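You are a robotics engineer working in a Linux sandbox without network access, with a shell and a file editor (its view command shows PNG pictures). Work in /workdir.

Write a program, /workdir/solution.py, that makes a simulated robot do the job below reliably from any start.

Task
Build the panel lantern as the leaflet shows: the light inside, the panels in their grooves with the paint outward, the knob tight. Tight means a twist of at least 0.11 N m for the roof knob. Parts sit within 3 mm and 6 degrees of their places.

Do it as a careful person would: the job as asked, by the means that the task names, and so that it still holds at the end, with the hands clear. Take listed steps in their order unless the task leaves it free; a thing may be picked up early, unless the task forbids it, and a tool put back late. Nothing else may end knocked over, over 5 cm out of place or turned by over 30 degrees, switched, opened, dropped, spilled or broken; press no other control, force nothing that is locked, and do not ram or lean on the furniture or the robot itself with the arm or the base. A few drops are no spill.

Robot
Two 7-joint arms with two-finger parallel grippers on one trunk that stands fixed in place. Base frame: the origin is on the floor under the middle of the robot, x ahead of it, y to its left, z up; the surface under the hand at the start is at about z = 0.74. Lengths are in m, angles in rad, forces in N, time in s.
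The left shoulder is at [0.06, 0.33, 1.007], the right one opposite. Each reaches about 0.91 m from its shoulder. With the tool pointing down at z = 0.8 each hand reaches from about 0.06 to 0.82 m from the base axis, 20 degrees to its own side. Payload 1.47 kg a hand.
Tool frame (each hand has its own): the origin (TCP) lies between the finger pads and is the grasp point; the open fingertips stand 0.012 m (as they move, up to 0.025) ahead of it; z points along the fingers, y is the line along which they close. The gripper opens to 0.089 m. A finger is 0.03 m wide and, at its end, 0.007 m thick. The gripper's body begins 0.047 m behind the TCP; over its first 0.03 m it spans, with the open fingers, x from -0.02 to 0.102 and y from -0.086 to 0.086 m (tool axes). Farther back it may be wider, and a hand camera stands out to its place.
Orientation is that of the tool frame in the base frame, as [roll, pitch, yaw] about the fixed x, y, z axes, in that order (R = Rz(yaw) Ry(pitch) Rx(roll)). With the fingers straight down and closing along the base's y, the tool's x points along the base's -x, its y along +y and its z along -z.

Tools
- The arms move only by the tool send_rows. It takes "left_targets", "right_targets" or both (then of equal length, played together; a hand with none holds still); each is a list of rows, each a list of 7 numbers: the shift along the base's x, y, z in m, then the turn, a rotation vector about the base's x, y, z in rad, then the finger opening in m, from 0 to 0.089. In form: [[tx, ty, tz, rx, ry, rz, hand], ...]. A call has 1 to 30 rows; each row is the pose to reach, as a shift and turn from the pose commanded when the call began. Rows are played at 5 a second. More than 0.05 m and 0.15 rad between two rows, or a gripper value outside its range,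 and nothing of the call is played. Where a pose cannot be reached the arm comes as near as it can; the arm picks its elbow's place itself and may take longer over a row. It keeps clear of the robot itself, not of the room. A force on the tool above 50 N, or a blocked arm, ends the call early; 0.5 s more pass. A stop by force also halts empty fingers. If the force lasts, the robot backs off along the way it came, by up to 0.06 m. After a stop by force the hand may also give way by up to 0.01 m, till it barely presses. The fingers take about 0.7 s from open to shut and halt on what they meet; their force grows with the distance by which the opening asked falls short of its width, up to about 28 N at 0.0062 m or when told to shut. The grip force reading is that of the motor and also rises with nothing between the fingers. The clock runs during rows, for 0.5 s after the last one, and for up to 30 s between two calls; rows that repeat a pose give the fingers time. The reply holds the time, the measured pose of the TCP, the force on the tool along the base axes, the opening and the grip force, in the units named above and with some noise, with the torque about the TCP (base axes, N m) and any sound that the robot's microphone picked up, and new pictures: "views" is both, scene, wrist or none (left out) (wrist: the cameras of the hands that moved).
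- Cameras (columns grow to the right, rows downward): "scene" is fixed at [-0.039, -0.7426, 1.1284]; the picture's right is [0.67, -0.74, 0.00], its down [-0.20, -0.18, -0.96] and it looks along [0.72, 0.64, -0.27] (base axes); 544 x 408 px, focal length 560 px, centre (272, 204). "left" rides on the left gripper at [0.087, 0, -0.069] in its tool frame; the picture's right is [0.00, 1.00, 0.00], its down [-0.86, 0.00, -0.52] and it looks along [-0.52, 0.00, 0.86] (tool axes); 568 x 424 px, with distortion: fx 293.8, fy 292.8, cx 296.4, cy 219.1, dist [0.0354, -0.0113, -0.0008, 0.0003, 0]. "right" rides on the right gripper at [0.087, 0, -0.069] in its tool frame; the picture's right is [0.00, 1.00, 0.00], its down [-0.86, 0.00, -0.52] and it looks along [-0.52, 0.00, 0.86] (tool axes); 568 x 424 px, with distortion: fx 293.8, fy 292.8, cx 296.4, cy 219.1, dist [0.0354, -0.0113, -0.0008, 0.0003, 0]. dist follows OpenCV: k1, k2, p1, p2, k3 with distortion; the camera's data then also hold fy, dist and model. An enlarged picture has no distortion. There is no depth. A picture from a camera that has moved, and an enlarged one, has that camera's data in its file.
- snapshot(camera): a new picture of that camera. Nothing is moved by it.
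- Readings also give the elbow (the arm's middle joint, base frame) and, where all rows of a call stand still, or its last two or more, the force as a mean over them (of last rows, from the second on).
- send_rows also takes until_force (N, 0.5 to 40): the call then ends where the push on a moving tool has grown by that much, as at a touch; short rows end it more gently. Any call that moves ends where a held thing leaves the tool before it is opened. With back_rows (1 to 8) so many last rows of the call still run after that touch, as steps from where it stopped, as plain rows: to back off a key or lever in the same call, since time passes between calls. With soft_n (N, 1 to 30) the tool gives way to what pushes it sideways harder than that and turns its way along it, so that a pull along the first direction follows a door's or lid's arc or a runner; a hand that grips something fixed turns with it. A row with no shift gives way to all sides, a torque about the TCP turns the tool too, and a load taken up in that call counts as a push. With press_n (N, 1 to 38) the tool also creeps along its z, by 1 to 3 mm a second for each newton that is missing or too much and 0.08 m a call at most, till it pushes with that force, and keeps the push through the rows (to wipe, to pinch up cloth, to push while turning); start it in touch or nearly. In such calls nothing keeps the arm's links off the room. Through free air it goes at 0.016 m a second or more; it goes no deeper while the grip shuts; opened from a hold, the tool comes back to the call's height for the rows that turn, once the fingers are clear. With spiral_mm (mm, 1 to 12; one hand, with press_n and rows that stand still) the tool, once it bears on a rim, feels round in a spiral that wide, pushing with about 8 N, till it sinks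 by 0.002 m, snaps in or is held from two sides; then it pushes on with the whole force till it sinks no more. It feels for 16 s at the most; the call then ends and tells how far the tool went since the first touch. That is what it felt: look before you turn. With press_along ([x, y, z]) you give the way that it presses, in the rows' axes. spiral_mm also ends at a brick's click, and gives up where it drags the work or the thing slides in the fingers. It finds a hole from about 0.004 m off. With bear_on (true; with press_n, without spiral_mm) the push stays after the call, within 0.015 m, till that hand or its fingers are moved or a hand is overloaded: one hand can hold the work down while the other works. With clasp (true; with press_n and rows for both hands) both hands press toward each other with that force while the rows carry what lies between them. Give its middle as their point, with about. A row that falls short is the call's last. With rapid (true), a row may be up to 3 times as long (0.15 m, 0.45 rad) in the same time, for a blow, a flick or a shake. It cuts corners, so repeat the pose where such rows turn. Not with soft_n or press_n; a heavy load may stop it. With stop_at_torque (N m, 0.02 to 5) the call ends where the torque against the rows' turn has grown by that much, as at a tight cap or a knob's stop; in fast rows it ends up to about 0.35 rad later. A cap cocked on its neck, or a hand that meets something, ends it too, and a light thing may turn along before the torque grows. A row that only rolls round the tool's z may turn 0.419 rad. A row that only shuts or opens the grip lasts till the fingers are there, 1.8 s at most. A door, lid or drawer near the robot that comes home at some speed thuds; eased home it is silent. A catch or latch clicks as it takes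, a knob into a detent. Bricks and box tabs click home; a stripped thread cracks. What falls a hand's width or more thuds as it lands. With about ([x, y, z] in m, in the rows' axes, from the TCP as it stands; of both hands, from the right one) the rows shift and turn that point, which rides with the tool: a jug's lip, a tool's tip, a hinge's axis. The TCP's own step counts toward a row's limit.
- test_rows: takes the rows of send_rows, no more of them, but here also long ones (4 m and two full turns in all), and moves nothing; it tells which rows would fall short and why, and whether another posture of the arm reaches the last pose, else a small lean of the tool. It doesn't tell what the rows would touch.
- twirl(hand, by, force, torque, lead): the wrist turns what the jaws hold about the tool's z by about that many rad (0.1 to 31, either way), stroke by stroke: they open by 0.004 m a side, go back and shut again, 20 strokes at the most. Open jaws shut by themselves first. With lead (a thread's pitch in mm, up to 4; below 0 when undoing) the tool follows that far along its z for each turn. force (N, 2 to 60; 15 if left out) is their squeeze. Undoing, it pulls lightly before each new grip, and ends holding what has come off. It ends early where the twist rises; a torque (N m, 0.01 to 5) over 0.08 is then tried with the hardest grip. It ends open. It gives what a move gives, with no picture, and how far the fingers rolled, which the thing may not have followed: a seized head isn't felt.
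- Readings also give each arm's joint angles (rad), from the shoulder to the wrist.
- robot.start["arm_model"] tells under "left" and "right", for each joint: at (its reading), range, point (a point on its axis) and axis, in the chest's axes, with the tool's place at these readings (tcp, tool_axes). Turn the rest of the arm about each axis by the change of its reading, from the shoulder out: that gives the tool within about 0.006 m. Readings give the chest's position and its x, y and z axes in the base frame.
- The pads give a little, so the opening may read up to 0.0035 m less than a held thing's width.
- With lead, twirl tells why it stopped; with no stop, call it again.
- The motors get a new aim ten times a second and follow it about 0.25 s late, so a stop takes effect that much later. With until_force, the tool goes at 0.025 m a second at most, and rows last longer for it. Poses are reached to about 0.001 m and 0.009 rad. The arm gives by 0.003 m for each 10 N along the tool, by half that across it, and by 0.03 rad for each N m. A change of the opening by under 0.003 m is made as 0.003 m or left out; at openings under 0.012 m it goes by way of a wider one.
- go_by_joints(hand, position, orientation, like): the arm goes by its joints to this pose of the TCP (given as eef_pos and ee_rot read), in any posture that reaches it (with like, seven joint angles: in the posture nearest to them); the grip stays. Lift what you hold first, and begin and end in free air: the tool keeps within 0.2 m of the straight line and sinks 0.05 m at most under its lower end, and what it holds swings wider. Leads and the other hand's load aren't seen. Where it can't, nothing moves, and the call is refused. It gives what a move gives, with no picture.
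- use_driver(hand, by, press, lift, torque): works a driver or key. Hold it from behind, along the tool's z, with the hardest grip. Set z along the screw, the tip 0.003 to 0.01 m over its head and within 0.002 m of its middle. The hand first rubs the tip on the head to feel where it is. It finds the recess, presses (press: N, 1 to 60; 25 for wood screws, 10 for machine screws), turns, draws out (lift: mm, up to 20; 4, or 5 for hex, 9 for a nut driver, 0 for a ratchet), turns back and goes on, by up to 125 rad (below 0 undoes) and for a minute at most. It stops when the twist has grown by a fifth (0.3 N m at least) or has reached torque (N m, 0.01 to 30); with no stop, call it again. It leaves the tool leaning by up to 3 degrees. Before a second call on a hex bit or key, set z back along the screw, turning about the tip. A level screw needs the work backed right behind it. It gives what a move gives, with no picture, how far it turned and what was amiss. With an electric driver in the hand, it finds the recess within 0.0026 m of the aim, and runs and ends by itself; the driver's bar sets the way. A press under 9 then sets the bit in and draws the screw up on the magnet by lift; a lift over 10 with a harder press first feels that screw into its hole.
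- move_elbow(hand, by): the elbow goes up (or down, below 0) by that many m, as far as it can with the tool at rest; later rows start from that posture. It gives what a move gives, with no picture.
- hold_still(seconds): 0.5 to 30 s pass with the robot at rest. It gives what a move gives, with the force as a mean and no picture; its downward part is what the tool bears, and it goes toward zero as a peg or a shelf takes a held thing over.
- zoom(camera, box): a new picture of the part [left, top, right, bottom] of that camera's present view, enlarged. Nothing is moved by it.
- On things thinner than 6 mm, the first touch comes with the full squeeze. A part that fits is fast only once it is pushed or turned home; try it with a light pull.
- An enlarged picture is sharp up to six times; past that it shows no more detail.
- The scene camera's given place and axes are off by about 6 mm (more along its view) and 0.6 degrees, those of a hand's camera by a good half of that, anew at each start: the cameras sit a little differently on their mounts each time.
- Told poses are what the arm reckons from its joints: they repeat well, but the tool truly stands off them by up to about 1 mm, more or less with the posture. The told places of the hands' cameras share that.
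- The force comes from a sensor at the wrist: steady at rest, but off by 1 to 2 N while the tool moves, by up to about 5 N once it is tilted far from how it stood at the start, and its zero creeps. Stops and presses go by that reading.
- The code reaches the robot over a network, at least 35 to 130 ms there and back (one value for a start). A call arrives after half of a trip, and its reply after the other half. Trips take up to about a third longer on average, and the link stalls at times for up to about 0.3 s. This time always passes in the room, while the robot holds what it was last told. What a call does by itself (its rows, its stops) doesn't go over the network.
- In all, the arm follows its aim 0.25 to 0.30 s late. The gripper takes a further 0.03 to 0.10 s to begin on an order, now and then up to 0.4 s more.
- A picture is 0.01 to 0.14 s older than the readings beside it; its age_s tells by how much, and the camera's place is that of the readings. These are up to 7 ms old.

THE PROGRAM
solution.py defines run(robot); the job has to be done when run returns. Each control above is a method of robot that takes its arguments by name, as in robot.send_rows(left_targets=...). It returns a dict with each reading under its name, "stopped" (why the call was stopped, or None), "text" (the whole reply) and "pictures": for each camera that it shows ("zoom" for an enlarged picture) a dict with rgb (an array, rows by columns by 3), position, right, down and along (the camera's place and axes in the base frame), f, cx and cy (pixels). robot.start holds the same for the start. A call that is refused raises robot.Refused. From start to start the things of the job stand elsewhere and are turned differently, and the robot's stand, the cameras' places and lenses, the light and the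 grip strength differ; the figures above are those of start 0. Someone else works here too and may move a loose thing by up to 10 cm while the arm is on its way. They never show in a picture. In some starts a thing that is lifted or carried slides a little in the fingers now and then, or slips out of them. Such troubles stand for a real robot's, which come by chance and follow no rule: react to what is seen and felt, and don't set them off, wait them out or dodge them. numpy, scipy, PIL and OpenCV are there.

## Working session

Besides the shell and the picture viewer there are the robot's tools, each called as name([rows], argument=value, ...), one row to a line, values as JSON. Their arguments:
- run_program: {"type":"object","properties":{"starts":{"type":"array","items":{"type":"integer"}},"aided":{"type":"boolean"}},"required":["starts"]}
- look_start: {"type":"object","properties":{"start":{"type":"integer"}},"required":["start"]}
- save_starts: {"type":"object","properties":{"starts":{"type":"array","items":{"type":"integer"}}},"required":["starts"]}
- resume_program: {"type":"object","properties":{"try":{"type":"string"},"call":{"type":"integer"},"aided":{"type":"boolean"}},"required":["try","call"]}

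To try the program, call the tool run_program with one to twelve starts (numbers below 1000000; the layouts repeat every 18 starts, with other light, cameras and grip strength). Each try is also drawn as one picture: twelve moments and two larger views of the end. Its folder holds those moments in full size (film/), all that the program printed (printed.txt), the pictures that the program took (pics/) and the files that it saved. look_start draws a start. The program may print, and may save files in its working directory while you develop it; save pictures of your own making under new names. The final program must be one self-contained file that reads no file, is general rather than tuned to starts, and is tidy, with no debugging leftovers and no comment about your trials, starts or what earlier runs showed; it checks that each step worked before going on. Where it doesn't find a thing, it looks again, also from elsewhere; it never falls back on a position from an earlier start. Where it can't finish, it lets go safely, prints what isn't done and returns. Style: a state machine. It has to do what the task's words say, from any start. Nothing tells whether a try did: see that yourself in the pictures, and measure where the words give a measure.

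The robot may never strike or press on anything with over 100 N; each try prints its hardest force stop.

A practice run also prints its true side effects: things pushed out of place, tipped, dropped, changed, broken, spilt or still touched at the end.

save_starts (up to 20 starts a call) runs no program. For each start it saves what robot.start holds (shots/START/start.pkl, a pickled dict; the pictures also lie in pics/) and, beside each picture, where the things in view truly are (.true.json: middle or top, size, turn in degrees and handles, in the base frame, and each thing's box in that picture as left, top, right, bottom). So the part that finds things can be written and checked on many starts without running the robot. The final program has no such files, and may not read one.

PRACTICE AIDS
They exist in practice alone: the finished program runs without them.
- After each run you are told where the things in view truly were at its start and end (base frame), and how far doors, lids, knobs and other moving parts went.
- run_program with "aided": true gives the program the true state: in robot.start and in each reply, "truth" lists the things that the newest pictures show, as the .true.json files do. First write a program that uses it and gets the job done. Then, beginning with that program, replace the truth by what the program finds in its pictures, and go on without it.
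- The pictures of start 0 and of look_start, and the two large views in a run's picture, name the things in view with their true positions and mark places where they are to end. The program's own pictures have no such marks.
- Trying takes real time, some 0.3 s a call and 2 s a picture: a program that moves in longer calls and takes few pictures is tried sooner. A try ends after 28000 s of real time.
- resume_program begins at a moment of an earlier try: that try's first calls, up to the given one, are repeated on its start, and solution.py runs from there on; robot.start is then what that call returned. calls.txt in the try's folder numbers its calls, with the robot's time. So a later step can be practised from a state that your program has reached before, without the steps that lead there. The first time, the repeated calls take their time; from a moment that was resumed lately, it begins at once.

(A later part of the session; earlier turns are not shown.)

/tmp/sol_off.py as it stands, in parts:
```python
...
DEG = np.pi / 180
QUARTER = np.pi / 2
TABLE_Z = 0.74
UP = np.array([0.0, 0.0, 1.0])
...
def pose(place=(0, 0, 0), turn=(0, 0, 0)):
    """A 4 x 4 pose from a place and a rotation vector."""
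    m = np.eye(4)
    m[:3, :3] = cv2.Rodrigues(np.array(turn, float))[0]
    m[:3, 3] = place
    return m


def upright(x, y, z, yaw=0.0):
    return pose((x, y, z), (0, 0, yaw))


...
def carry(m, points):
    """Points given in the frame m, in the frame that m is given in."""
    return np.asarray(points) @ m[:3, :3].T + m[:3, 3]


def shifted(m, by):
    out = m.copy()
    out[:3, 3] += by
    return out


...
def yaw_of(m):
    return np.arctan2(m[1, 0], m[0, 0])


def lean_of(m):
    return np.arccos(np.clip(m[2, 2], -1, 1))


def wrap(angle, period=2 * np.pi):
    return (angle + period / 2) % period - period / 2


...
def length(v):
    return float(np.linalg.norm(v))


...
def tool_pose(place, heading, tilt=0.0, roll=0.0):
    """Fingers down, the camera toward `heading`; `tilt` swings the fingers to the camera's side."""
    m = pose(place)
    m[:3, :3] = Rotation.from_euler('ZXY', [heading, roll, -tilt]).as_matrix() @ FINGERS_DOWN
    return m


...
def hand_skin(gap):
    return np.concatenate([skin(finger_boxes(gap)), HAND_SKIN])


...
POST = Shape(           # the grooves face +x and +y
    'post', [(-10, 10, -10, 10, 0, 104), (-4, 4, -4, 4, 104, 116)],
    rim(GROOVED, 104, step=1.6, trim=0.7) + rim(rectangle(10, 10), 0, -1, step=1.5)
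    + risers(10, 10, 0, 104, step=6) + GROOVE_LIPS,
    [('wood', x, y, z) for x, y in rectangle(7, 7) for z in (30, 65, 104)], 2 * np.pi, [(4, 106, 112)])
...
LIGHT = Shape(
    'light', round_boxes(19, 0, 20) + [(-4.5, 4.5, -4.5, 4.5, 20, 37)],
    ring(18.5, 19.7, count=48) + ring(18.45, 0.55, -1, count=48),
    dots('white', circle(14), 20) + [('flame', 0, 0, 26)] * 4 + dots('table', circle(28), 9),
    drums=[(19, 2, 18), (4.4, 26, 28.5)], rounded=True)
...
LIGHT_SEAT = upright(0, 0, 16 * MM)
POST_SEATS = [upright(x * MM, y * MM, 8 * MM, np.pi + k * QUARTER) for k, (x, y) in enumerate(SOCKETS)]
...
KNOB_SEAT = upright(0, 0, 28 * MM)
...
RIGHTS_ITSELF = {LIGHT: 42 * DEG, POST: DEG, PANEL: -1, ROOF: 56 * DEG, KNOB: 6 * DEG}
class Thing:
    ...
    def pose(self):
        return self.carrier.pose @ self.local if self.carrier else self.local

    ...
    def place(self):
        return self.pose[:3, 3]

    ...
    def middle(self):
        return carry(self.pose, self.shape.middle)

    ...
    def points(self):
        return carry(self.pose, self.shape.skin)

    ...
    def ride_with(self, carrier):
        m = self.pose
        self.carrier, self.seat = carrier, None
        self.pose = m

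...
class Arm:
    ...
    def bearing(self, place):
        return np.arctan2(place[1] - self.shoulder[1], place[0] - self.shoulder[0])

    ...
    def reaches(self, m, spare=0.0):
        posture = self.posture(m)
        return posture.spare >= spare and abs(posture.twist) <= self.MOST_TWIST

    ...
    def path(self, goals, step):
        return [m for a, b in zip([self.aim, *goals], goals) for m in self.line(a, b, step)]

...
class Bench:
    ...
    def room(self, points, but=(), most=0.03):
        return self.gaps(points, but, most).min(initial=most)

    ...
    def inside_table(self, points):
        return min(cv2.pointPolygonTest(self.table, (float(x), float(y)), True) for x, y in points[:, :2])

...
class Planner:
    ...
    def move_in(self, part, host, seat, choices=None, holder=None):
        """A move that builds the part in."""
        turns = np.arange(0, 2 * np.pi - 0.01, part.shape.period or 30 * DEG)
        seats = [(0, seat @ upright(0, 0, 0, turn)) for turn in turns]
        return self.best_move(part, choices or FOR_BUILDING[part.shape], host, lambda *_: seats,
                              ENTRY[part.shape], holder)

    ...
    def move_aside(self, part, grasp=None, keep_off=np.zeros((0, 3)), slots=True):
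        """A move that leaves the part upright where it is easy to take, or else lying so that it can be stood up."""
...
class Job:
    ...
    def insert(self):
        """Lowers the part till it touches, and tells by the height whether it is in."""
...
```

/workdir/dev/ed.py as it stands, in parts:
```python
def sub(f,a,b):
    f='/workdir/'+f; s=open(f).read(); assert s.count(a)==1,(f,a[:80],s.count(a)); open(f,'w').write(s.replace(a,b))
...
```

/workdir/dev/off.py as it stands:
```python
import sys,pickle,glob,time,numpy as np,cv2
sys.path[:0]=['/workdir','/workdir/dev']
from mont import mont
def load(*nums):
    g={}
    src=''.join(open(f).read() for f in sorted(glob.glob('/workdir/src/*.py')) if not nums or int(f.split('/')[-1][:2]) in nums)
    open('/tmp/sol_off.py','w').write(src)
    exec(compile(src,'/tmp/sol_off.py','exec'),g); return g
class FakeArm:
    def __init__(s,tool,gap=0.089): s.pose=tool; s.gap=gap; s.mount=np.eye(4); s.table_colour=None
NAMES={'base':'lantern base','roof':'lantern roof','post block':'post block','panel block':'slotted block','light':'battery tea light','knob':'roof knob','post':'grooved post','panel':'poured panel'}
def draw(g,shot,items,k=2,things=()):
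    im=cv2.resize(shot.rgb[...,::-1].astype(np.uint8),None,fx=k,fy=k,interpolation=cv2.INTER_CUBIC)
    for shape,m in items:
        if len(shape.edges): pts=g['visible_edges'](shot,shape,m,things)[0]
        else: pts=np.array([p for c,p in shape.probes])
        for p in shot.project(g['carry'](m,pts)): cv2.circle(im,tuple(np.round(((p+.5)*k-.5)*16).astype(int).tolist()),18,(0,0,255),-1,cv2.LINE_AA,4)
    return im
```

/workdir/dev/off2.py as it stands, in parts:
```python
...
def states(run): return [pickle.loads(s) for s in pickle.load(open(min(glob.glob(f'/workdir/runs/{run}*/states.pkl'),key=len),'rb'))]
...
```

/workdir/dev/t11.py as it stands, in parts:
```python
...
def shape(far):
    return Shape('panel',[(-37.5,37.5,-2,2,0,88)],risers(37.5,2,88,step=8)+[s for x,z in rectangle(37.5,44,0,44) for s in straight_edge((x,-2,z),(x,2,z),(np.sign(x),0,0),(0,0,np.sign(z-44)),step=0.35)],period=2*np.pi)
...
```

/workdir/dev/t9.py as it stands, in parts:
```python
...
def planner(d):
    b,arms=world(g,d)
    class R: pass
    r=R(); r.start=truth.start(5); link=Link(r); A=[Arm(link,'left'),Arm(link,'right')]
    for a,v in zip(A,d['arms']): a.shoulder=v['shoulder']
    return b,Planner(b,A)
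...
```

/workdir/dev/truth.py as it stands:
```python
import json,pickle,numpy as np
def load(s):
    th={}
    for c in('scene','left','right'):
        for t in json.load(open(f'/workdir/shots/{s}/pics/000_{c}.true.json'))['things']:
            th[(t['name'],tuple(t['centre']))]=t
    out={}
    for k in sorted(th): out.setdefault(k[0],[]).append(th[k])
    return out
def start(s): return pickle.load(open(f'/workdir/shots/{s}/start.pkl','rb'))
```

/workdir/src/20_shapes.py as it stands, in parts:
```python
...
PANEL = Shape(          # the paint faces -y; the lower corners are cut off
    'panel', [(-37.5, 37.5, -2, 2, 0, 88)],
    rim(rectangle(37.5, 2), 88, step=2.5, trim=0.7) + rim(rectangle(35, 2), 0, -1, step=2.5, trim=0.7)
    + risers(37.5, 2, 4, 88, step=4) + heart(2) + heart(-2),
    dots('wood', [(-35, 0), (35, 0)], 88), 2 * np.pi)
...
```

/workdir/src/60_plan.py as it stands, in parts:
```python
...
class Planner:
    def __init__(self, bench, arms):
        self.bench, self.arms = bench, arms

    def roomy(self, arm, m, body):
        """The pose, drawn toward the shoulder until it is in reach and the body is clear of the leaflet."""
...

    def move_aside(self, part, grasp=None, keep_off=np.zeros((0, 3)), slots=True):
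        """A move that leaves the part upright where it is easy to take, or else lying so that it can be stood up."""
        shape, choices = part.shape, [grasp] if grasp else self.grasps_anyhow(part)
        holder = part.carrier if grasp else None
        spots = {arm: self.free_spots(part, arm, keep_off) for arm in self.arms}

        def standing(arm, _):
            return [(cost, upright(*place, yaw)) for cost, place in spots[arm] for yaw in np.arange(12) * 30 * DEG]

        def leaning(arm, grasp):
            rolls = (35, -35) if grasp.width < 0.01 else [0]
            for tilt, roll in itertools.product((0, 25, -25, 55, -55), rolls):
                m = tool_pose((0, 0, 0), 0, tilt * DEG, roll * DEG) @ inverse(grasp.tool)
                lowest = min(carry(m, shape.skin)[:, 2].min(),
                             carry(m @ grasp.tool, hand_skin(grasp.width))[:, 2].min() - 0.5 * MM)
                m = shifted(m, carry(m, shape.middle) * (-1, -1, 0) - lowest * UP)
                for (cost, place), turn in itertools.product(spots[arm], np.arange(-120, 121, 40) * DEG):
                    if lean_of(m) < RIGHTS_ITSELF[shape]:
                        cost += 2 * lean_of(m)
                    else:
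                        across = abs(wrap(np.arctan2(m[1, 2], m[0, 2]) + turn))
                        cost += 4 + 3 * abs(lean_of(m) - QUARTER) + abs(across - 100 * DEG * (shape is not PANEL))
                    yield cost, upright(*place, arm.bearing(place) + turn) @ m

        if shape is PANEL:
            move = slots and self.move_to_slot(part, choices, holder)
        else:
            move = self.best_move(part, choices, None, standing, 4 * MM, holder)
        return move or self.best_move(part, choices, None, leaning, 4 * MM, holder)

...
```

View /tmp/p.png

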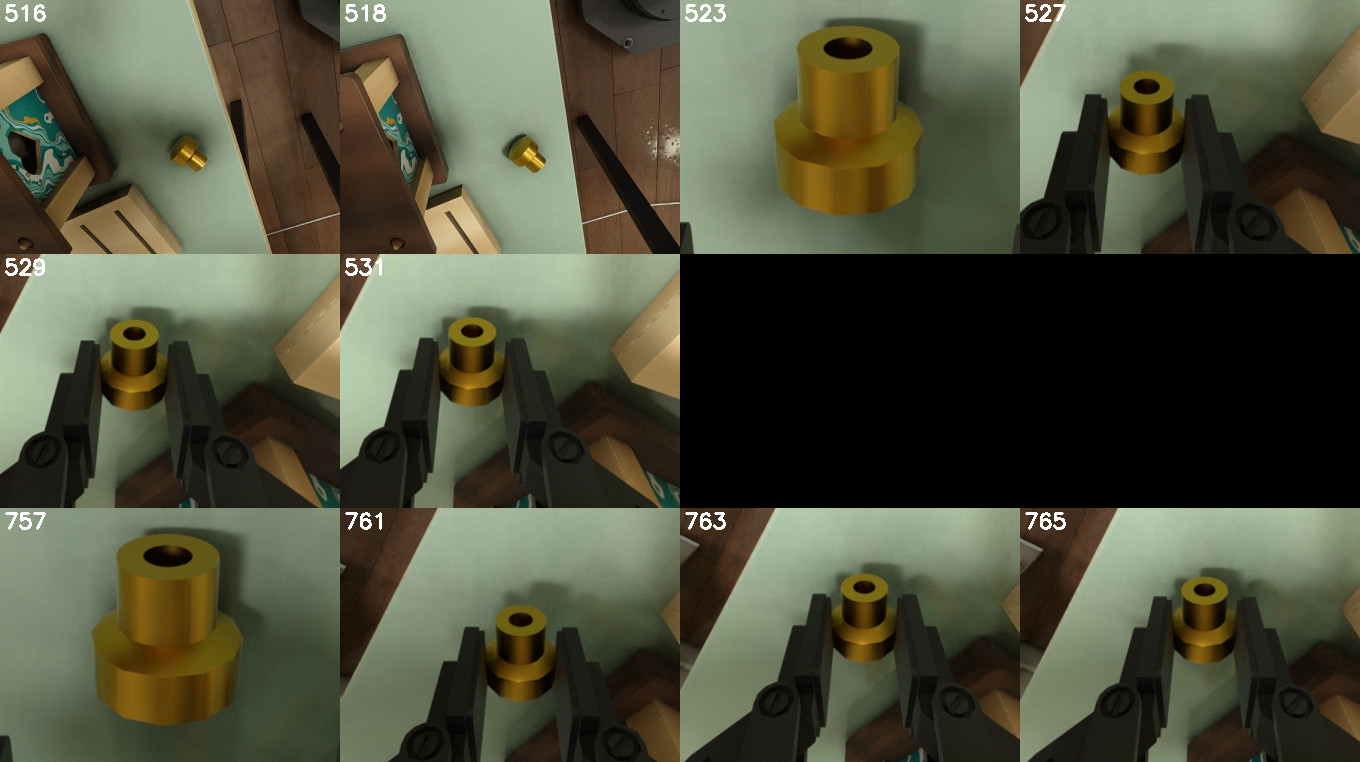

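View /tmp/q.png

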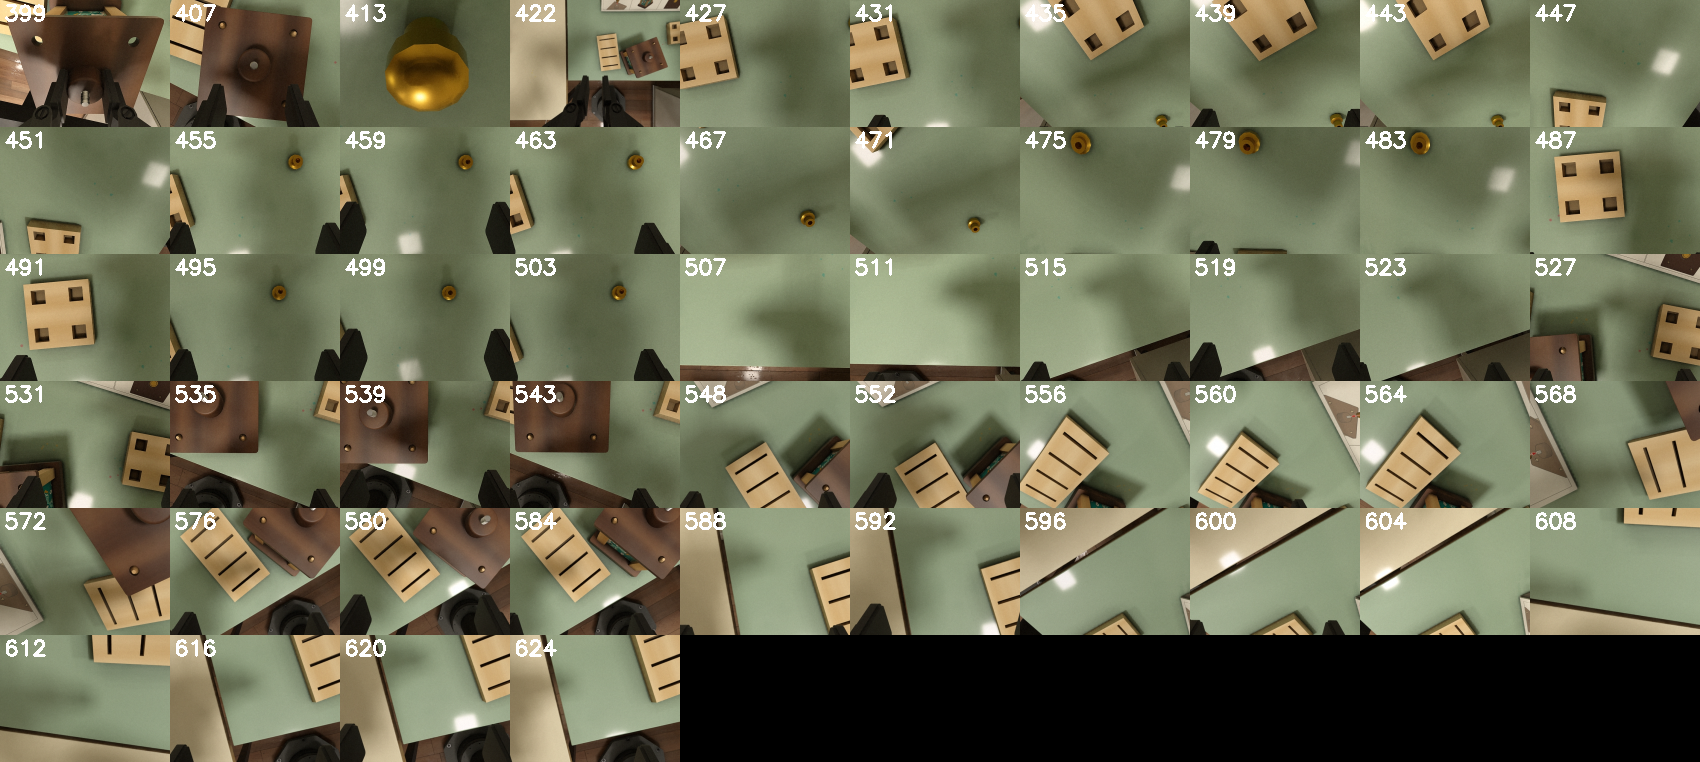

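```bash
cd /workdir; cat src/30_vision.py; sed -n 130,150p src/20_shapes.py
```

```text
# ---------------------------------------------------------------- pictures

def camera_pose(picture):
    m = np.eye(4)
    m[:3] = np.array([picture[k] for k in ('right', 'down', 'along', 'position')]).T
    return squared_up(m)


def ramp(value, zero, one):
    return np.clip((value - zero) / (one - zero), 0, 1)


def log_colours(rgb):
    """Per pixel: redness, blueness and brightness, as logarithms."""
    r, g, b = np.moveaxis(np.log(cv2.GaussianBlur(rgb, (0, 0), 0.8) + 3), 2, 0)
    return np.dstack([r - g, b - g, g])


Crossings = collections.namedtuple('Crossings', 'pixels across pixel_size offsets width slope peaks')


class Shot:
    """A picture of a hand's camera, free of distortion."""

    def __init__(self, picture, arm):
        self.arm, self.tool, self.gap = arm, arm.pose, arm.gap
        self.told = camera_pose(picture)
        self.focal = picture['f']
        self.centre = np.array([picture['cx'], picture['cy']]) - 0.5
        rgb = picture['rgb']
        if 'dist' in picture:
            lens, pinhole = (np.array([[self.focal, 0, self.centre[0]], [0, fy, self.centre[1]], [0, 0, 1]])
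                             for fy in (picture['fy'], self.focal))
            rgb = cv2.undistort(rgb, lens, np.array(picture['dist']), None, pinhole)
        self.rgb = rgb.astype(np.float32)
        self.size = np.array(rgb.shape[1::-1])

    @property
    def eye(self):
        return self.told @ self.arm.mount

    def project(self, points):
        local = carry(inverse(self.eye), points)
        return local[..., :2] / np.maximum(local[..., 2:], 1e-4) * self.focal + self.centre

    def inside(self, pixels, margin=2):
        return ((pixels > margin) & (pixels < self.size - 1 - margin)).all(-1)

    def sees(self, points, things, grow=1.2 * MM):
        """Which points lie in the picture, with neither the fingers nor the things before them."""
        eye, fingers = self.eye[:3, 3], finger_boxes(self.gap)
        seen = (self.inside(self.project(points), 8)
                & ~hidden_by(points, eye, self.tool, fingers, 0 if 0.002 < self.gap < 0.01 else MM))
        for thing in things:
            seen &= ~hidden_by(points, eye, thing.pose, thing.shape.solids, grow)
        return seen

    @staticmethod
    def sample(image, pixels, how=cv2.INTER_LINEAR):
        return cv2.remap(image, pixels.astype(np.float32), None, how, borderMode=cv2.BORDER_REPLICATE)

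    def table_colour(self):
        """The commonest colour where the table is."""
        pixels = self.project(grid(np.arange(0.5, 0.76, 0.005), np.arange(-0.45, 0.28, 0.005), TABLE_Z))
        colours = self.sample(log_colours(self.rgb), pixels)[self.inside(pixels)]
        return np.median(colours[colours[:, 0] <= np.median(colours[:, 0])], axis=0)

    def colours(self):
        """How well each pixel agrees with each named colour, from 0 to 1."""
        red, blue, bright = np.moveaxis(log_colours(self.rgb) - self.arm.table_colour.astype(np.float32), 2, 0)
        warm, rosy = ramp(red, 0.1, 0.18), red + blue
        return {'table': ramp(red, 0.16, 0.1) * ramp(red, -0.16, -0.1) * ramp(bright, -1.7, -1.3),
                'wood': warm * ramp(rosy, 0.24, 0.17) * ramp(rosy, -0.3, -0.15) * ramp(bright, -1.5, -1.1),
                'brown': ramp(red, 0.18, 0.28) * ramp(rosy, 0.15, 0.22) * ramp(bright, -0.1, -0.35),
                'white': ramp(red, 0.05, 0.1) * ramp(red, 0.26, 0.2) * ramp(rosy, 0.1, 0.17) * ramp(bright, -0.9, -0.6),
                'gold': warm * ramp(rosy, -0.15, -0.4),
                'flame': ramp(red, 0.18, 0.26) * ramp(rosy, 0.15, 0.05)}

    def crossings(self, points, directions, reach):
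        """Lines across the edges at the points: where they lie and how steeply the colour changes along them."""
        pixels = self.project(points)
        along = self.project(points + directions * 1e-4) - pixels
        along /= np.maximum(np.linalg.norm(along, axis=1, keepdims=True), 1e-9)
        across = along[:, ::-1] * (1, -1)
        pixel_size = carry(inverse(self.eye), points)[:, 2] / self.focal
        width = np.clip(reach / pixel_size, 2, 60)[:, None]
        offsets = np.arange(-np.ceil(width.max()) - 4, np.ceil(width.max()) + 4.1, 0.5)
        line = pixels[:, None] + offsets[:, None] * across[:, None]
        profile = sum(self.sample(self.rgb, line + k * along[:, None], cv2.INTER_CUBIC) for k in range(-2, 3)) / 5
        slope = 2 * np.linalg.norm(gaussian_filter1d(profile, 2, axis=1, order=1), axis=2)
        peaks = ((slope >= np.roll(slope, 1, 1)) & (slope > np.roll(slope, -1, 1))
                 & (slope > 2) & (np.abs(offsets) <= width))
        return Crossings(pixels, across, pixel_size, offsets, width, slope, peaks)

    def planes(self, pixels, across):
        """Normals, in the camera's frame, of the planes through the eye and lines in the picture."""
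        return np.column_stack([across, -(across * (pixels - self.centre) / self.focal).sum(1)])

    def edge_planes(self, points, directions, reach):
        """Finds edges near the points: the planes through them and the eye, which were found, and the pixels' size."""
        pixels, across, pixel_size, offsets, width, slope, peaks = self.crossings(points, directions, reach)
        merit = peaks * np.sqrt(slope) * np.exp(-0.7 * (offsets / width) ** 2)
        best, rows = np.clip(merit.argmax(1), 1, len(offsets) - 2), np.arange(len(points))
        before, at, after = (slope[rows, best + k] for k in (-1, 0, 1))
        shift = offsets[best] + 0.25 * np.clip((before - after) / np.minimum(before - 2 * at + after, -1e-6), -1, 1)
        normals = self.planes(pixels + shift[:, None] * across, across)
        return normals / np.linalg.norm(normals, axis=1, keepdims=True), merit.max(1) > 0, pixel_size


def grid(xs, ys, z):
    x, y = np.meshgrid(xs, ys, indexing='ij')
    return np.dstack([x, y, np.full_like(x, z)])


def visible_edges(shot, shape, m, things):
    """Points and directions, in the shape's frame, of the edges that the shot shows."""
    eye = carry(inverse(m), shot.eye[:3, 3])
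    sight = eye - shape.edges[:, 0]
    sight /= np.linalg.norm(sight, axis=1, keepdims=True)
    facing = (shape.edges[:, 2:] * sight[:, None]).sum(2)
    grazed = (facing.min(1) > 0) & (shape.rounded | (facing.min(1) < 0.07))
    end_on = np.abs((shape.edges[:, 1] * sight).sum(1)) > 0.995
    edges = list(shape.edges[(facing.max(1) > 0.07) & ~grazed & ~end_on, :2])
    for radius, low, high in shape.drums:
        if np.hypot(*eye[:2]) > 2 * radius:
            for side in (1, -1):
                angle = np.arctan2(eye[1], eye[0]) + side * np.arccos(radius / np.hypot(*eye[:2]))
                edges += [((radius * np.cos(angle), radius * np.sin(angle), z), UP) for z in np.linspace(low, high, 5)]
    points, directions = np.array(edges).reshape(-1, 2, 3).transpose(1, 0, 2)
    seen = shot.sees(carry(m, points), things) & ~hidden_by(points, eye, np.eye(4), shape.solids, -1.2 * MM)
    return points[seen], directions[seen]


Fit = collections.namedtuple('Fit', 'pose share count')
ON_TABLE = freedom(10, 10, 1, 0, 0, 10)


def scan(shots, shape, guess, slack, things, reach, about):
    """Of very many steps within reach, the one that lays most of the shape's edges on edges of the pictures."""
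    tables, lever = [], np.zeros(6)
    for shot in shots:
        points, directions = visible_edges(shot, shape, guess, things)
        if len(points):
            lines = shot.crossings(carry(guess, points), directions @ guess[:3, :3].T, 1.5 * reach)
            own = shot.planes(lines.pixels, lines.across) @ (inverse(shot.eye) @ guess @ about)[:3, :3]
            slopes = np.hstack([own, np.cross(carry(inverse(about), points), own)])
            blur = max(2.0, 0.8 * MM / np.median(lines.pixel_size))
            merit = 2.5 * blur * gaussian_filter1d(lines.peaks * np.sqrt(np.minimum(lines.slope / 10, 1)), blur, axis=1)
            tables.append((2 * slopes / lines.pixel_size[:, None], np.minimum(merit, 1)))
            lever = np.maximum(lever, np.abs(slopes).max(0))
    dice, best = np.random.default_rng(0), np.zeros((1, 6))
    spread = np.minimum(1, 0.6 * reach / np.maximum(lever * slack, 1e-9)) * (slack > 0)
    for narrow in (1, 0.4, 0.15) if tables else ():
        trials = np.vstack([best, dice.choice(best, 1000) + dice.normal(size=(1000, 6)) * spread * narrow])
        hits = [merit[np.arange(len(merit)), np.clip(np.rint(trials * slack @ slopes.T + merit.shape[1] // 2),
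                                                     0, merit.shape[1] - 1).astype(int)] for slopes, merit in tables]
        best = trials[np.argsort(0.008 * (trials ** 2).sum(1) - np.hstack(hits).mean(1))[:12]]
    return best[0]


def fit(shots, shape, guess, slack=ON_TABLE, things=(), reach=3 * MM, about=np.eye(4)):
    """Moves a shape until its edges lie on those of the pictures.

    The slack counts along and round the axes of `about`, a pose in the shape's frame.
    The result tells which share of how many edge samples lie on an edge.
    """
    if not shape.period and lean_of(guess) < 0.1:
        slack = slack * (1, 1, slack[3] > 0, 1, 1, 0)

    def changed(by):
        return guess @ about @ pose(*(by * slack).reshape(2, 3)) @ inverse(about)

    change = scan(shots, shape, guess, slack, things, reach, about)
    m = changed(change)
    for reach in np.array([1.2, 1.2, 0.7, 0.7]) * MM:
        found, count = [], 0
        for shot in shots:
            points, directions = visible_edges(shot, shape, m, things)
            count += len(points)
            if len(points):
                planes, ok, pixel = shot.edge_planes(carry(m, points), directions @ m[:3, :3].T, reach)
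                found.append((shot, carry(inverse(about), points[ok]), planes[ok], pixel[ok]))
        if sum(len(points) for _, points, _, _ in found) < 6:
            return Fit(guess, 0.0, count)
        pixel = np.concatenate([f[3] for f in found])
        scale = np.maximum(0.3 * reach, 0.4 * pixel)
        for _ in range(5):
            misses, slopes = [], []
            for shot, points, planes, _ in found:
                to_camera = inverse(shot.eye) @ m @ about
                own = planes @ to_camera[:3, :3]
                misses.append((planes * carry(to_camera, points)).sum(1))
                slopes.append(np.hstack([own, np.cross(points, own)]))
            misses, slopes = np.concatenate(misses), np.concatenate(slopes) * slack
            weighted = slopes.T / (4 * scale ** 2 + 4 * misses ** 2)
            change = change - np.linalg.solve(weighted @ slopes + np.eye(6), weighted @ misses + change)
            m = changed(change)
    close = np.abs(misses) < np.maximum((0.35 if shape.period else 0.6) * MM, 0.9 * pixel)
    return Fit(m, float(close.sum() / count), count)


def best_fit(shots, shape, guesses, *limits):
    """Fits from one guess after the other till one is good; a later one has to be clearly better."""
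    best = None
    for guess in guesses:
        result = fit(shots, shape, guess, *limits)
        if best is None or result.share * min(1, result.count / max(best.count, 1)) > best.share + 0.08:
            best = result
        if best.share > (0.87 if shape in (PANEL, PANEL_END_ON) else 0.8):
            break
    return best


def reconcile(sightings, m):
    """A camera's mount, and the pose near m of a thing on the table, that suit all sightings of that thing best.

    A sighting is the camera's told pose and the thing's pose in the camera's own frame.
    """
    noise, play = freedom(0.25, 0.25, 0.25, 0.15, 0.15, 0.05), freedom(3, 3, 4, 0.25, 0.25, 0.25)

    def poses(x):
        return pose(x[:3], x[3:6]), m @ upright(x[6], x[7], 0, x[8])

    def misses(x):
        mount, true = poses(x)
        offs = [inverse(true) @ told @ mount @ seen for told, seen in sightings]
        return np.concatenate([(*off[:3, 3], *turn_between(np.eye(4), off)) / noise for off in offs] + [x[:6] / play])

    best = least_squares(misses, np.zeros(9), x_scale=MM)
    if np.abs(best.fun).max() > 10:
        raise Trouble('the views of a camera do not agree')
    return poses(best.x)


def grooves_ahead(shot, m):
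    """A post's pose, turned by quarters until its grooves are those that the shot shows from above."""
    steps = []
    for k in range(4):
        patch = carry(m @ upright(0, 0, 0, k * QUARTER), grid(np.arange(5.5, 9.1, 0.5), np.arange(-4, 5), 104) * MM)
        steps.append(np.abs(np.diff(np.log(shot.sample(shot.rgb, shot.project(patch)) + 5), axis=1)).mean())
    k = max(range(4), key=lambda k: min(steps[k], steps[(k + 1) % 4]))
    if min(steps[k], steps[(k + 1) % 4]) < 1.6 * max(steps[k - 1], steps[k - 2]):
        raise Trouble('the grooves of a post are not seen')
    return m @ upright(0, 0, 0, k * QUARTER)


def paint_ahead(shot, m, things):
    """A panel's pose, turned round if need be so that its paint is where the shot shows it."""
    eye = carry(inverse(m), shot.eye[:3, 3])
    face = carry(m, [(x * side * MM, 2 * MM * np.sign(eye[1]), z * MM)
                     for x in range(20, 33, 2) for side in (1, -1) for z in range(24, 72, 2)])
    face = face[shot.sees(face, things)]
    bare = shot.sample(shot.colours['wood'], shot.project(face)[None]).mean() if len(face) > 40 else 0.5
    if abs(eye[1]) < 0.04 or 0.4 < bare < 0.7:
        raise Trouble('the paint of a panel is not seen')
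    return m if (bare < 0.5) == (eye[1] < 0) else m @ upright(0, 0, 0, np.pi)


def search(shots, shape, low, high, yaws=None, most=4, more_probes=(), z=TABLE_Z, step=3 * MM):
    """Upright poses between two corners where the colours suit the shape, the best first, with their scores."""
    if yaws is None:
        yaws = np.arange(0, shape.period, 4 * DEG) if shape.period else [0.0]
    probes = shape.probes + list(more_probes)
    pad = int(max(np.hypot(*point[:2]) for _, point in probes) / step) + 2
    xs, ys = (a + step * np.arange(-pad, round((b - a) / step) + 1 + pad) for a, b in zip(low, high))
    maps = {}
    for colour, level in {(colour, point[2]) for colour, point in probes}:
        total = weight = 0
        for shot in shots:
            pixels = shot.project(grid(xs, ys, z + level))
            seen = shot.inside(pixels)
            total, weight = total + shot.sample(shot.colours[colour], pixels) * seen, weight + seen
        maps[colour, level] = ((total + 0.003) / (weight + 0.01)).astype(np.float32)
    scores = np.zeros((len(yaws), len(xs) - 2 * pad, len(ys) - 2 * pad), np.float32)
    for score, yaw in zip(scores, yaws):
        sums, counts, turn = [0, 0], [0, 0], upright(0, 0, 0, yaw)
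        for colour, point in probes:
            i, j = pad + np.round(carry(turn, point)[:2] / step).astype(int)
            around = colour == 'table'
            sums[around] = sums[around] + maps[colour, point[2]][i:i + score.shape[0], j:j + score.shape[1]]
            counts[around] += 1
        score[:] = sums[0] / counts[0] * (0.4 + 0.6 * sums[1] / counts[1] if counts[1] else 1)
    scores = gaussian_filter1d(gaussian_filter1d(scores, 0.7, axis=1), 0.7, axis=2)
    out, apart = [], int(0.5 * shape.radius / step) + 1
    for _ in range(most):
        k, i, j = np.unravel_index(scores.argmax(), scores.shape)
        out.append((upright(xs[i + pad], ys[j + pad], z, yaws[k]), float(scores[k, i, j])))
        scores[:, max(i - apart, 0):i + apart + 1, max(j - apart, 0):j + apart + 1] = 0
    return out
    'panel', [(-37.5, 37.5, -2, 2, 0, 88)],
    risers(37.5, 2, 4, 88, step=8) + [sample for x, z in rectangle(37.5, 42, 0, 46) for sample in straight_edge(
        (x, -2, z), (x, 2, z), (np.sign(x), 0, 0), (0, 0, np.sign(z - 44)), step=0.35)], period=2 * np.pi)
LIGHT = Shape(
    'light', round_boxes(19, 0, 20) + [(-4.5, 4.5, -4.5, 4.5, 20, 37)],
    ring(18.5, 19.7, count=48) + ring(18.45, 0.55, -1, count=48),
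    dots('white', circle(14), 20) + [('flame', 0, 0, 26)] * 4 + dots('table', circle(28), 9),
    drums=[(19, 2, 18), (4.4, 26, 28.5)], rounded=True)
KNOB = Shape(
    'knob', round_boxes(9, 0, 15) + round_boxes(13.8, 15, 27),
    ring(13.7, 25.5) + ring(13.7, 15, -1) + ring(9, 0, -1, count=16) + ring(-4.3, 0, -1, count=12),
    dots('gold', circle(9), 26) + dots('table', circle(22), 18),
    drums=[(13.7, 16, 25), (9, 1, 13)])
LEAFLET = Shape(        # it leans back toward +x
    'leaflet', [(0.45 * z, 200, -212, 212, z, z + 27) for z in range(0, 270, 27)],
    probes=[probe for y in range(-204, 205, 24) for probe in (('white', 3, y, 6), ('table', -9, y, 0))]
    + [probe for s in (1, -1) for z in (5, 12, 19, 26) for probe in
       (('white', 0.47 * z, 205 * s, z), ('table', 0.47 * z, 218 * s, z))], period=2 * np.pi)

POST_HOLES = [upright(30 * MM * a, 30 * MM * b, 8 * MM) for a, b in CORNERS]
PANEL_SLOTS = [upright(0, y * MM, 8 * MM) for y in SLOTS]
```

```bash
cd /workdir; ls dev; cat dev/off2.py; cat dev/t9.py; cat dev/drop.py dev/want.py; cat build.py
```

```text
c1.py
c2.py
c3.py
c4.py
c5.py
c6.py
c7.py
debug.py
drop.py
e1.py
e10.py
e11.py
e12.py
e13.py
e14.py
e15.py
e16.py
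e17.py
e18.py
e19.py
e2.py
e23.py
e24.py
e25.py
e26.py
e27.py
e3.py
e4.py
e5.py
e6.py
e7.py
e8.py
e9.py
ed.py
fit0.py
h0.py
h1.py
h2.py
h3.py
off.py
off2.py
one.py
r200.py
r200b.py
r200c.py
r200d.py
rect.py
t1.py
t10.py
t11.py
t12.py
t13.py
t14.py
t15.py
t16.py
t17.py
t18.py
t19.py
t2.py
t3.py
t4.py
t5.py
t6.py
t7.py
t8.py
t9.py
torq.py
truth.py
two.py
want.py
x1.py
x2.py
x3.py
x4.py
x5.py
x6.py
x7.py
x8.py
x9.py
xlib.py
from off import *
import json
def states(run): return [pickle.loads(s) for s in pickle.load(open(min(glob.glob(f'/workdir/runs/{run}*/states.pkl'),key=len),'rb'))]
def world(g,d):
    b=g['Bench'](); arms=[]
    for v in d['arms']:
        a=FakeArm(v['aim']); vars(a).update(v); arms.append(a)
    T=b.all+arms; b.lost=set(); b.table=d['table']
    for t,(c,l,lost) in zip(b.all,d['things']):
        t.carrier,t.local=(None if c is None else T[c]),l
        if lost: b.lost.add(t)
    for t,s in zip(b.all,d.get('seats',[])): t.seat=s
    b.fallen={T[i] for i in d.get('fallen',[])}
    return b,arms
def shot(g,run,n,arm,gap=None):
    R=min(glob.glob(f'/workdir/runs/{run}*'),key=len)
    calls=[int(l.split()[0]) for l in open(R+'/calls.txt') if l.split()[-1] in('zoom','snapshot')]
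    files=sorted(glob.glob(R+'/pics/*.png'),key=lambda f:int(f.split('/')[-1].split('_')[0]))
    f=files[calls.index(n)-len(calls)]
    p=json.load(open(f[:-3]+'json')); p['rgb']=cv2.imread(f)[...,::-1].copy()
    arm.pose=g['camera_pose'](p)@g['inverse'](arm.camera); arm.gap=arm.opening if gap is None else gap
    return g['Shot'](p,arm)
from off2 import *
g=load(); globals().update({k:v for k,v in g.items() if k[0]!='_'})
import truth
def planner(d):
    b,arms=world(g,d)
    class R: pass
    r=R(); r.start=truth.start(5); link=Link(r); A=[Arm(link,'left'),Arm(link,'right')]
    for a,v in zip(A,d['arms']): a.shoulder=v['shoulder']
    return b,Planner(b,A)
if __name__=='__main__':
  for d in (states('026_start5')[-2],[s for s in states('027_start1') if s['state']=='NUDGE'][0]):
    b,P=planner(d)
    part=[p for p in b.panels if p.seat is None][0]; print(part.middle,np.degrees(lean_of(part.pose)),part.pose[2,:3],b.panel_block.place,b.base.place)
    t=time.time(); print([w[:2].round(2).tolist() for w in P.ways_out(part)[:5]]); a,m,way=P.nudge(part); print(a.side,m[:3,3],np.degrees(tool_angles(m)),way,time.time()-t)
_DICE=[None]; _DROPPED=set()
def _force_drop(self):
    """opens the fingers somewhere on the way"""
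    m=self.move; arm=self.take_turn(m.arm); dice=_DICE[0]
    hover=shifted(m.target@inverse(m.part.local),(m.entry+8*MM)*UP)
    route=self.planner.route(arm,hover,self.body(arm)); path=arm.path(route[0]+route[1],0.035)
    k=int(dice.integers(len(path))); n=len(path); path=(path+[path[-1]]*2)[:k+2]
    if k>26: arm.play(path[:k-26]); path=path[k-26:]; k=26
    rows=[[*map(float,(p-arm.aim)[:3,3]),*map(float,turn_between(arm.aim,p)),0.0 if i<k else min(.089,m.grasp.width+0.008)] for i,p in enumerate(path)]
    self.link.call('send_rows',**{arm.side+'_targets':rows[:30]}); arm.aim=arm.pose; arm.opening=0.0; arm.set_fingers(0)
    log('FORCED DROP',m.part.shape.name,k,'of',n)
    raise Trouble('forced drop')
_al=Job.align
def _align(self):
    m=self.move
    if _DICE[0] is None: _DICE[0]=np.random.default_rng(int(self.arms[1].mount[0,3]*1e7)%100000+globals().get('SEED',0))
    if m.part not in _DROPPED and m.host in (self.bench.base,self.bench.roof):
        _DROPPED.add(m.part)
        if _DICE[0].random()<ODDS[m.part.shape.name]: _force_drop(self)
    return _al(self)
Job.align=_align
_ch=Job.choose
def _choose(self):
    if self.link.readings['time_s']>CAP: log('CAPPED'); return State.FINISH
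    return _ch(self)
Job.choose=_choose
ODDS=dict(light=.25,post=.25,panel=.4,roof=.5,knob=.3); CAP=2200
"""build.py final | dev [RUN CALL [STATE]] [+extra.py]"""
import sys,glob,pickle,base64
src=''.join(open(f).read() for f in sorted(glob.glob('/workdir/src/*.py')))
args=[a for a in sys.argv[1:] if a[0]!='+']
if args[0]=='dev':
    src+=open('/workdir/dev/debug.py').read()
    if len(args)>1:
        S=[s for s in pickle.load(open(f'/workdir/runs/{args[1]}/states.pkl','rb')) if pickle.loads(s)['call']==int(args[2]) and (len(args)<4 or pickle.loads(s)['state']==args[3])]
        print([pickle.loads(s)['state'] for s in S])
        src=src.replace('RESUME=None','RESUME=%r'%base64.b64encode(S[0]).decode())
    for a in sys.argv[1:]:
        if a[0]=='+': src+='\n'+open(a[1:]).read()
compile(src,'s','exec'); open('/workdir/solution.py','w').write(src)
```

```bash
cd /workdir; cat src/40_arm.py | sed -n 1,140p; sed -n '/^def tool_pose/,/^def /p' src/10_geometry.py; cat dev/off.py | head -40
```

```text
# ---------------------------------------------------------------- arms

class Link:
    """The robot and its newest readings."""

    def __init__(self, robot):
        self.robot = robot
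        self.readings = robot.start

    def call(self, name, **arguments):
        try:
            reply = getattr(self.robot, name)(**arguments)
        except self.robot.Refused as refusal:
            raise Trouble(f'{name} was refused: {refusal}') from None
        if 'left_eef_pos' in reply:
            self.readings = reply
        return reply


Posture = collections.namedtuple('Posture', 'spare twist bend')


class Arm:
    OPEN = 0.089
    UPPER, FORE = 0.2977, 0.3512
    SPAN = 0.646            # shoulder to wrist, all but stretched
    TOOL = 0.2467           # wrist to TCP, along the tool
    CRANK = 0.076           # wrist to TCP, across the tool
    MOST_TWIST = 2.45       # of the last joint

    def __init__(self, link, side):
        self.link, self.side = link, side
        self.sign = 1 if side == 'left' else -1
        start = link.robot.start
        self.shoulder = np.add(start['chest position'], start['arm_model'][side]['point'][0])
        self.lens = {key: start['pictures'][side][key] for key in ('f', 'cx', 'cy')}
        self.picture_size = np.array(start['pictures'][side]['rgb'].shape[1::-1])
        self.camera = inverse(self.pose) @ camera_pose(start['pictures'][side])
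        self.mount = np.eye(4)          # the camera's true pose in its told frame
        self.calibrated = self.parked = self.fell_short = False
        self.shortfalls = []            # poses that it did not reach
        self.table_colour = None
        self.dice = np.random.default_rng(0)
        self.opening = self.OPEN
        self.aim = self.pose            # the commanded pose

    def reading(self, name):
        return np.array(self.link.readings[f'{self.side}_{name}'])

    @property
    def pose(self):
        m = pose(self.reading('eef_pos'))
        m[:3, :3] = Rotation.from_euler('xyz', self.reading('ee_rot')).as_matrix()
        return m

    @property
    def gap(self):
        return float(self.reading('finger_gap'))

    def bearing(self, place):
        return np.arctan2(place[1] - self.shoulder[1], place[0] - self.shoulder[0])

    def posture(self, m):
        """With the elbow on top: the reach left over, the last joint's twist and the wrist's downward bend."""
        line = m[:3, 3] - self.TOOL * m[:3, 2] - self.shoulder
        x, y, z = line @ m[:3, :3]
        wrist = line - self.CRANK * m[:3, :2] @ (x, y) / np.hypot(x, y)
        span, level = length(wrist), np.hypot(*wrist[:2])
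        corner = np.arccos(np.clip((span ** 2 + self.FORE ** 2 - self.UPPER ** 2) / (2 * span * self.FORE), -1, 1))
        forearm_dip = corner + 0.22 - np.arctan2(wrist[2], level)
        tool_dip = np.arctan2(-m[2, 2], m[:2, 2] @ wrist[:2] / level)
        return Posture(self.SPAN - span, np.arctan2(y, x), tool_dip - forearm_dip)

    def reaches(self, m, spare=0.0):
        posture = self.posture(m)
        return posture.spare >= spare and abs(posture.twist) <= self.MOST_TWIST

    @property
    def wound_up(self):
        """Whether the elbow or the wrist has wandered far from its usual posture."""
        joints = self.reading('joint angles')
        return self.fell_short or np.abs(joints[[0, 2, 4]]).max() > 1.8 or joints[5] < 0

    def inward(self, m):
        way = (self.shoulder - m[:3, 3]) * (1, 1, 0)
        return way / length(way)

    def drawn_in(self, m, spare=0.008):
        """The pose, moved level toward the shoulder as far as the reach needs."""
        for step in np.arange(0, 0.3, 0.004):
            nearer = shifted(m, step * self.inward(m))
            if self.posture(nearer).spare >= spare:
                return nearer
        raise Trouble('a pose is out of reach')

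    def line(self, a, b, step, turn_step=0.13):
        """Poses from a to b, turning the way round that the last joint allows."""
        first, last = tool_angles(a), tool_angles(b)
        for angles, m in ((first, a), (last, b)):
            bearing = self.bearing(m[:3, 3])
            angles[0] = bearing + wrap(angles[0] - bearing)
        way = b[:3, 3] - a[:3, 3]
        count = int(max(1, np.ceil(length(way) / step - 0.01), np.ceil(length(last - first) / turn_step)))
        return [tool_pose(a[:3, 3] + way * k / count, *(first + (last - first) * k / count))
                for k in range(1, count + 1)]

    def play(self, path, opening=None, **options):
        """Goes through the poses; returns why it stopped early, or None."""
        if opening is not None:
            self.opening = float(np.clip(opening, 0, self.OPEN))
        while path:
            if length((path[0] - self.aim)[:3, 3]) > 0.045 or length(turn_between(self.aim, path[0])) > 0.145:
                path = self.line(self.aim, path[0], 0.02) + path[1:]
            rows = []
            for m in path[:30]:
                turn = turn_between(self.aim, m)
                if rows and length(turn) > 2.8:
                    break
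                rows.append([float(v) for v in (*(m[:3, 3] - self.aim[:3, 3]), *turn, self.opening)])
            reply = self.link.call('send_rows', **{f'{self.side}_targets': rows}, **options)
            asked, got = path[len(rows) - 1], self.pose
            astray = length((got - asked)[:3, 3]) > 2.5 * MM or length(turn_between(asked, got)) > 0.016
            self.aim = got if astray or reply['stopped'] else asked
            if reply['stopped']:
                return reply['stopped']
            path = path[len(rows):]
        return None

    def path(self, goals, step):
        return [m for a, b in zip([self.aim, *goals], goals) for m in self.line(a, b, step)]

    def fall_short(self, goal):
        self.fell_short = True
        self.shortfalls.append(goal)
        raise Trouble(f'the {self.side} hand does not reach where it should')

    def move(self, *goals, step=0.035, within=4 * MM):
        """Goes through free air by way of the goals and comes to rest."""
        for is_retry in (False, True):
def tool_pose(place, heading, tilt=0.0, roll=0.0):
    """Fingers down, the camera toward `heading`; `tilt` swings the fingers to the camera's side."""
    m = pose(place)
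    m[:3, :3] = Rotation.from_euler('ZXY', [heading, roll, -tilt]).as_matrix() @ FINGERS_DOWN
    return m


def way_back(m):
import sys,pickle,glob,time,numpy as np,cv2
sys.path[:0]=['/workdir','/workdir/dev']
from mont import mont
def load(*nums):
    g={}
    src=''.join(open(f).read() for f in sorted(glob.glob('/workdir/src/*.py')) if not nums or int(f.split('/')[-1][:2]) in nums)
    open('/tmp/sol_off.py','w').write(src)
    exec(compile(src,'/tmp/sol_off.py','exec'),g); return g
class FakeArm:
    def __init__(s,tool,gap=0.089): s.pose=tool; s.gap=gap; s.mount=np.eye(4); s.table_colour=None
NAMES={'base':'lantern base','roof':'lantern roof','post block':'post block','panel block':'slotted block','light':'battery tea light','knob':'roof knob','post':'grooved post','panel':'poured panel'}
def draw(g,shot,items,k=2,things=()):
    im=cv2.resize(shot.rgb[...,::-1].astype(np.uint8),None,fx=k,fy=k,interpolation=cv2.INTER_CUBIC)
    for shape,m in items:
        if len(shape.edges): pts=g['visible_edges'](shot,shape,m,things)[0]
        else: pts=np.array([p for c,p in shape.probes])
        for p in shot.project(g['carry'](m,pts)): cv2.circle(im,tuple(np.round(((p+.5)*k-.5)*16).astype(int).tolist()),18,(0,0,255),-1,cv2.LINE_AA,4)
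    return im
```

```bash
cd /workdir; cat > dev/k1.py <<'E'
"""k1.py PART N SEED: righting loop offline"""
from t9 import *
import sys
name,N,seed=sys.argv[1],int(sys.argv[2]),int(sys.argv[3])
dice=np.random.default_rng(seed)
runs=[r.split('/')[-1] for r in sorted(glob.glob('/workdir/runs/04[17]_start*'))]
def settle(part,m):
    sh=part.shape; mid=carry(m,sh.middle)
    if lean_of(m)<max(RIGHTS_ITSELF[sh],2*DEG): return upright(*mid[:2],TABLE_Z,yaw_of(m))
    head=np.arctan2(m[1,2],m[0,2])+dice.normal()*4*DEG
    lean=QUARTER if lean_of(m)<(150 if sh is not LIGHT else 200)*DEG else np.pi
    out=upright(0,0,0,head)@pose(turn=(0,lean,0))
    out=shifted(out,(mid-carry(out,sh.middle))*(1,1,0)); return shifted(out,(TABLE_Z-carry(out,sh.skin)[:,2].min())*UP)
tot=[]
for k in range(N):
    run=runs[dice.integers(len(runs))]
    S=[s for s in states(run) if s['state']=='CHOOSE']
    n={'knob':10,'light':0,'post':int(dice.integers(1,5))}[name]
    d=[s for s in S if sum(x is not None for x in s['seats'])==n][0]
    b,P=planner(d)
    part={'knob':[b.knob],'light':[b.light],'post':[p for p in b.posts if p.seat is None]}[name][0]
    seat={'knob':KNOB_SEAT,'light':LIGHT_SEAT,'post':POST_SEATS[(n-1)%4]}[name]; host=b.roof if name=='knob' else b.base
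    part.ride_with(None)
    while True:
        xy=b.base.place[:2]+dice.normal(size=2)*(0.1,0.2)-(0,.05)
        m=upright(*xy,TABLE_Z,dice.uniform(0,7))@pose(turn=(0,dice.choice([QUARTER,QUARTER,np.pi]) if name!='post' else QUARTER,0))
        part.pose=settle(part,m)
        if b.room(part.points,[part])>0.02 and b.inside_table(part.points[::9])>0.005: break
    t=time.time(); log=[]; ok=False
    for it in range(6):
        log.append('%d,%d/%d/%d'%(*part.middle[:2]*1000,np.degrees(lean_of(part.pose)),np.degrees(np.arctan2(part.pose[1,2],part.pose[0,2]))))
        up=lean_of(part.pose)<10*DEG
        mv=(up or part.shape is not POST) and P.move_in(part,host,seat)
        if mv: ok=True; break
        mv=P.move_aside(part)
        if not mv: log.append('NONE'); break
        part.origin=part.pose
        part.pose=settle(part,mv.seat)
    tot.append((ok,len(log)-1))
    if not ok or len(log)>3: print(run,'OK' if ok else 'FAIL',' '.join(log),'%.0fs'%(time.time()-t),flush=True)
print(name,'ok',sum(o for o,_ in tot),'of',N,'mean moves',np.mean([n for o,n in tot if o]))
E
cd dev; (timeout 200 python3 k1.py knob 30 0 > /tmp/k0.txt 2>&1 &  timeout 200 python3 k1.py post 20 1 > /tmp/k1.txt 2>&1; wait); cat /tmp/k0.txt /tmp/k1.txt
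```

```text
047_start240 OK 445,7/90/-176 460,20/90/37 460,20/90/-140 460,20/0/0 3s
041_start216 FAIL 698,0/89/164 NONE 1s
047_start241 FAIL 599,-132/180/-106 560,-159/90/120 560,-159/90/116 560,-159/89/110 560,-159/89/113 560,-159/90/123 13s
041_start221 FAIL 658,-164/89/150 660,-159/90/113 660,-159/89/121 660,-159/89/116 660,-159/90/125 660,-159/90/112 9s
041_start220 FAIL 637,-126/90/33 NONE 1s
047_start240 FAIL 527,-152/89/43 460,-139/90/50 460,-139/90/53 460,-139/89/47 460,-139/90/49 460,-139/90/44 9s
041_start221 FAIL 743,-7/90/60 NONE 1s
knob ok 24 of 30 mean moves 1.75
047_start244 FAIL 715,289/90/154 680,260/89/-105 680,260/89/-111 680,260/89/-105 680,260/89/-106 680,260/90/-104 14s
041_start222 FAIL 725,80/90/-43 500,260/90/-89 500,260/90/-116 500,260/89/-110 500,260/90/-117 500,260/89/-110 19s
post ok 18 of 20 mean moves 1.3888888888888888
```

```bash
cd /workdir; cp -r src /tmp/src_bak11; cat > dev/e28.py <<'E'
import sys; sys.path.insert(0,'dev'); from ed import *
sub(P,'''        self.bench, self.arms = bench, arms
''','''        self.bench, self.arms = bench, arms
        self.laid = []          # where parts have been laid down on the way to standing them up
''')
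sub(P,'''    def move_aside(self, part''','''    def righting(self, part, m):
        """How awkward it would be to stand up a part that has been let go to lie at m."""
        middle, heading = carry(m, part.shape.middle), np.arctan2(m[1, 2], m[0, 2])
        across = min(abs(abs(wrap(heading - arm.bearing(middle))) - 100 * DEG * (part.shape is not PANEL))
                     for arm in self.arms if arm.reaches(tool_pose(middle, arm.bearing(middle), 30 * DEG)))
        hand = carry(tool_pose(middle + 0.01 * UP, heading + np.pi, 55 * DEG), hand_skin(0.05)[::5])
        tried = sum(length(middle - carry(other, part.shape.middle)) < 0.04 and m[:3, 2] @ other[:3, 2] > 0.7
                    for other in self.laid)
        return 3 * abs(lean_of(m) - QUARTER) + across + 3 * tried - 60 * min(0, self.bench.room(hand, [part]) - 0.02)

    def move_aside(self, part''')
E
sed -n '/^def hand_boxes/,/^def tool_at/p' src/20_shapes.py | head -50; grep -n "def hand_skin" -A8 src/*.py | head -20; cat dev/ed.py
```

```text
src/10_geometry.py:186:def hand_skin(gap):
src/10_geometry.py-187-    return np.concatenate([skin(finger_boxes(gap)), HAND_SKIN])
src/10_geometry.py-188-
def sub(f,a,b):
    f='/workdir/'+f; s=open(f).read(); assert s.count(a)==1,(f,a[:80],s.count(a)); open(f,'w').write(s.replace(a,b))
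def cut(f,a,z,b):
    """replace from a up to (not including) z"""
    f='/workdir/'+f; s=open(f).read(); assert s.count(a)==1,(f,a[:80],s.count(a)); i=s.index(a); j=s.index(z,i+1) if z else len(s); open(f,'w').write(s[:i]+b+s[j:])
G,S,V,A,B,P,J,D='src/10_geometry.py','src/20_shapes.py','src/30_vision.py','src/40_arm.py','src/50_bench.py','src/60_plan.py','src/70_job.py','dev/debug.py'
```

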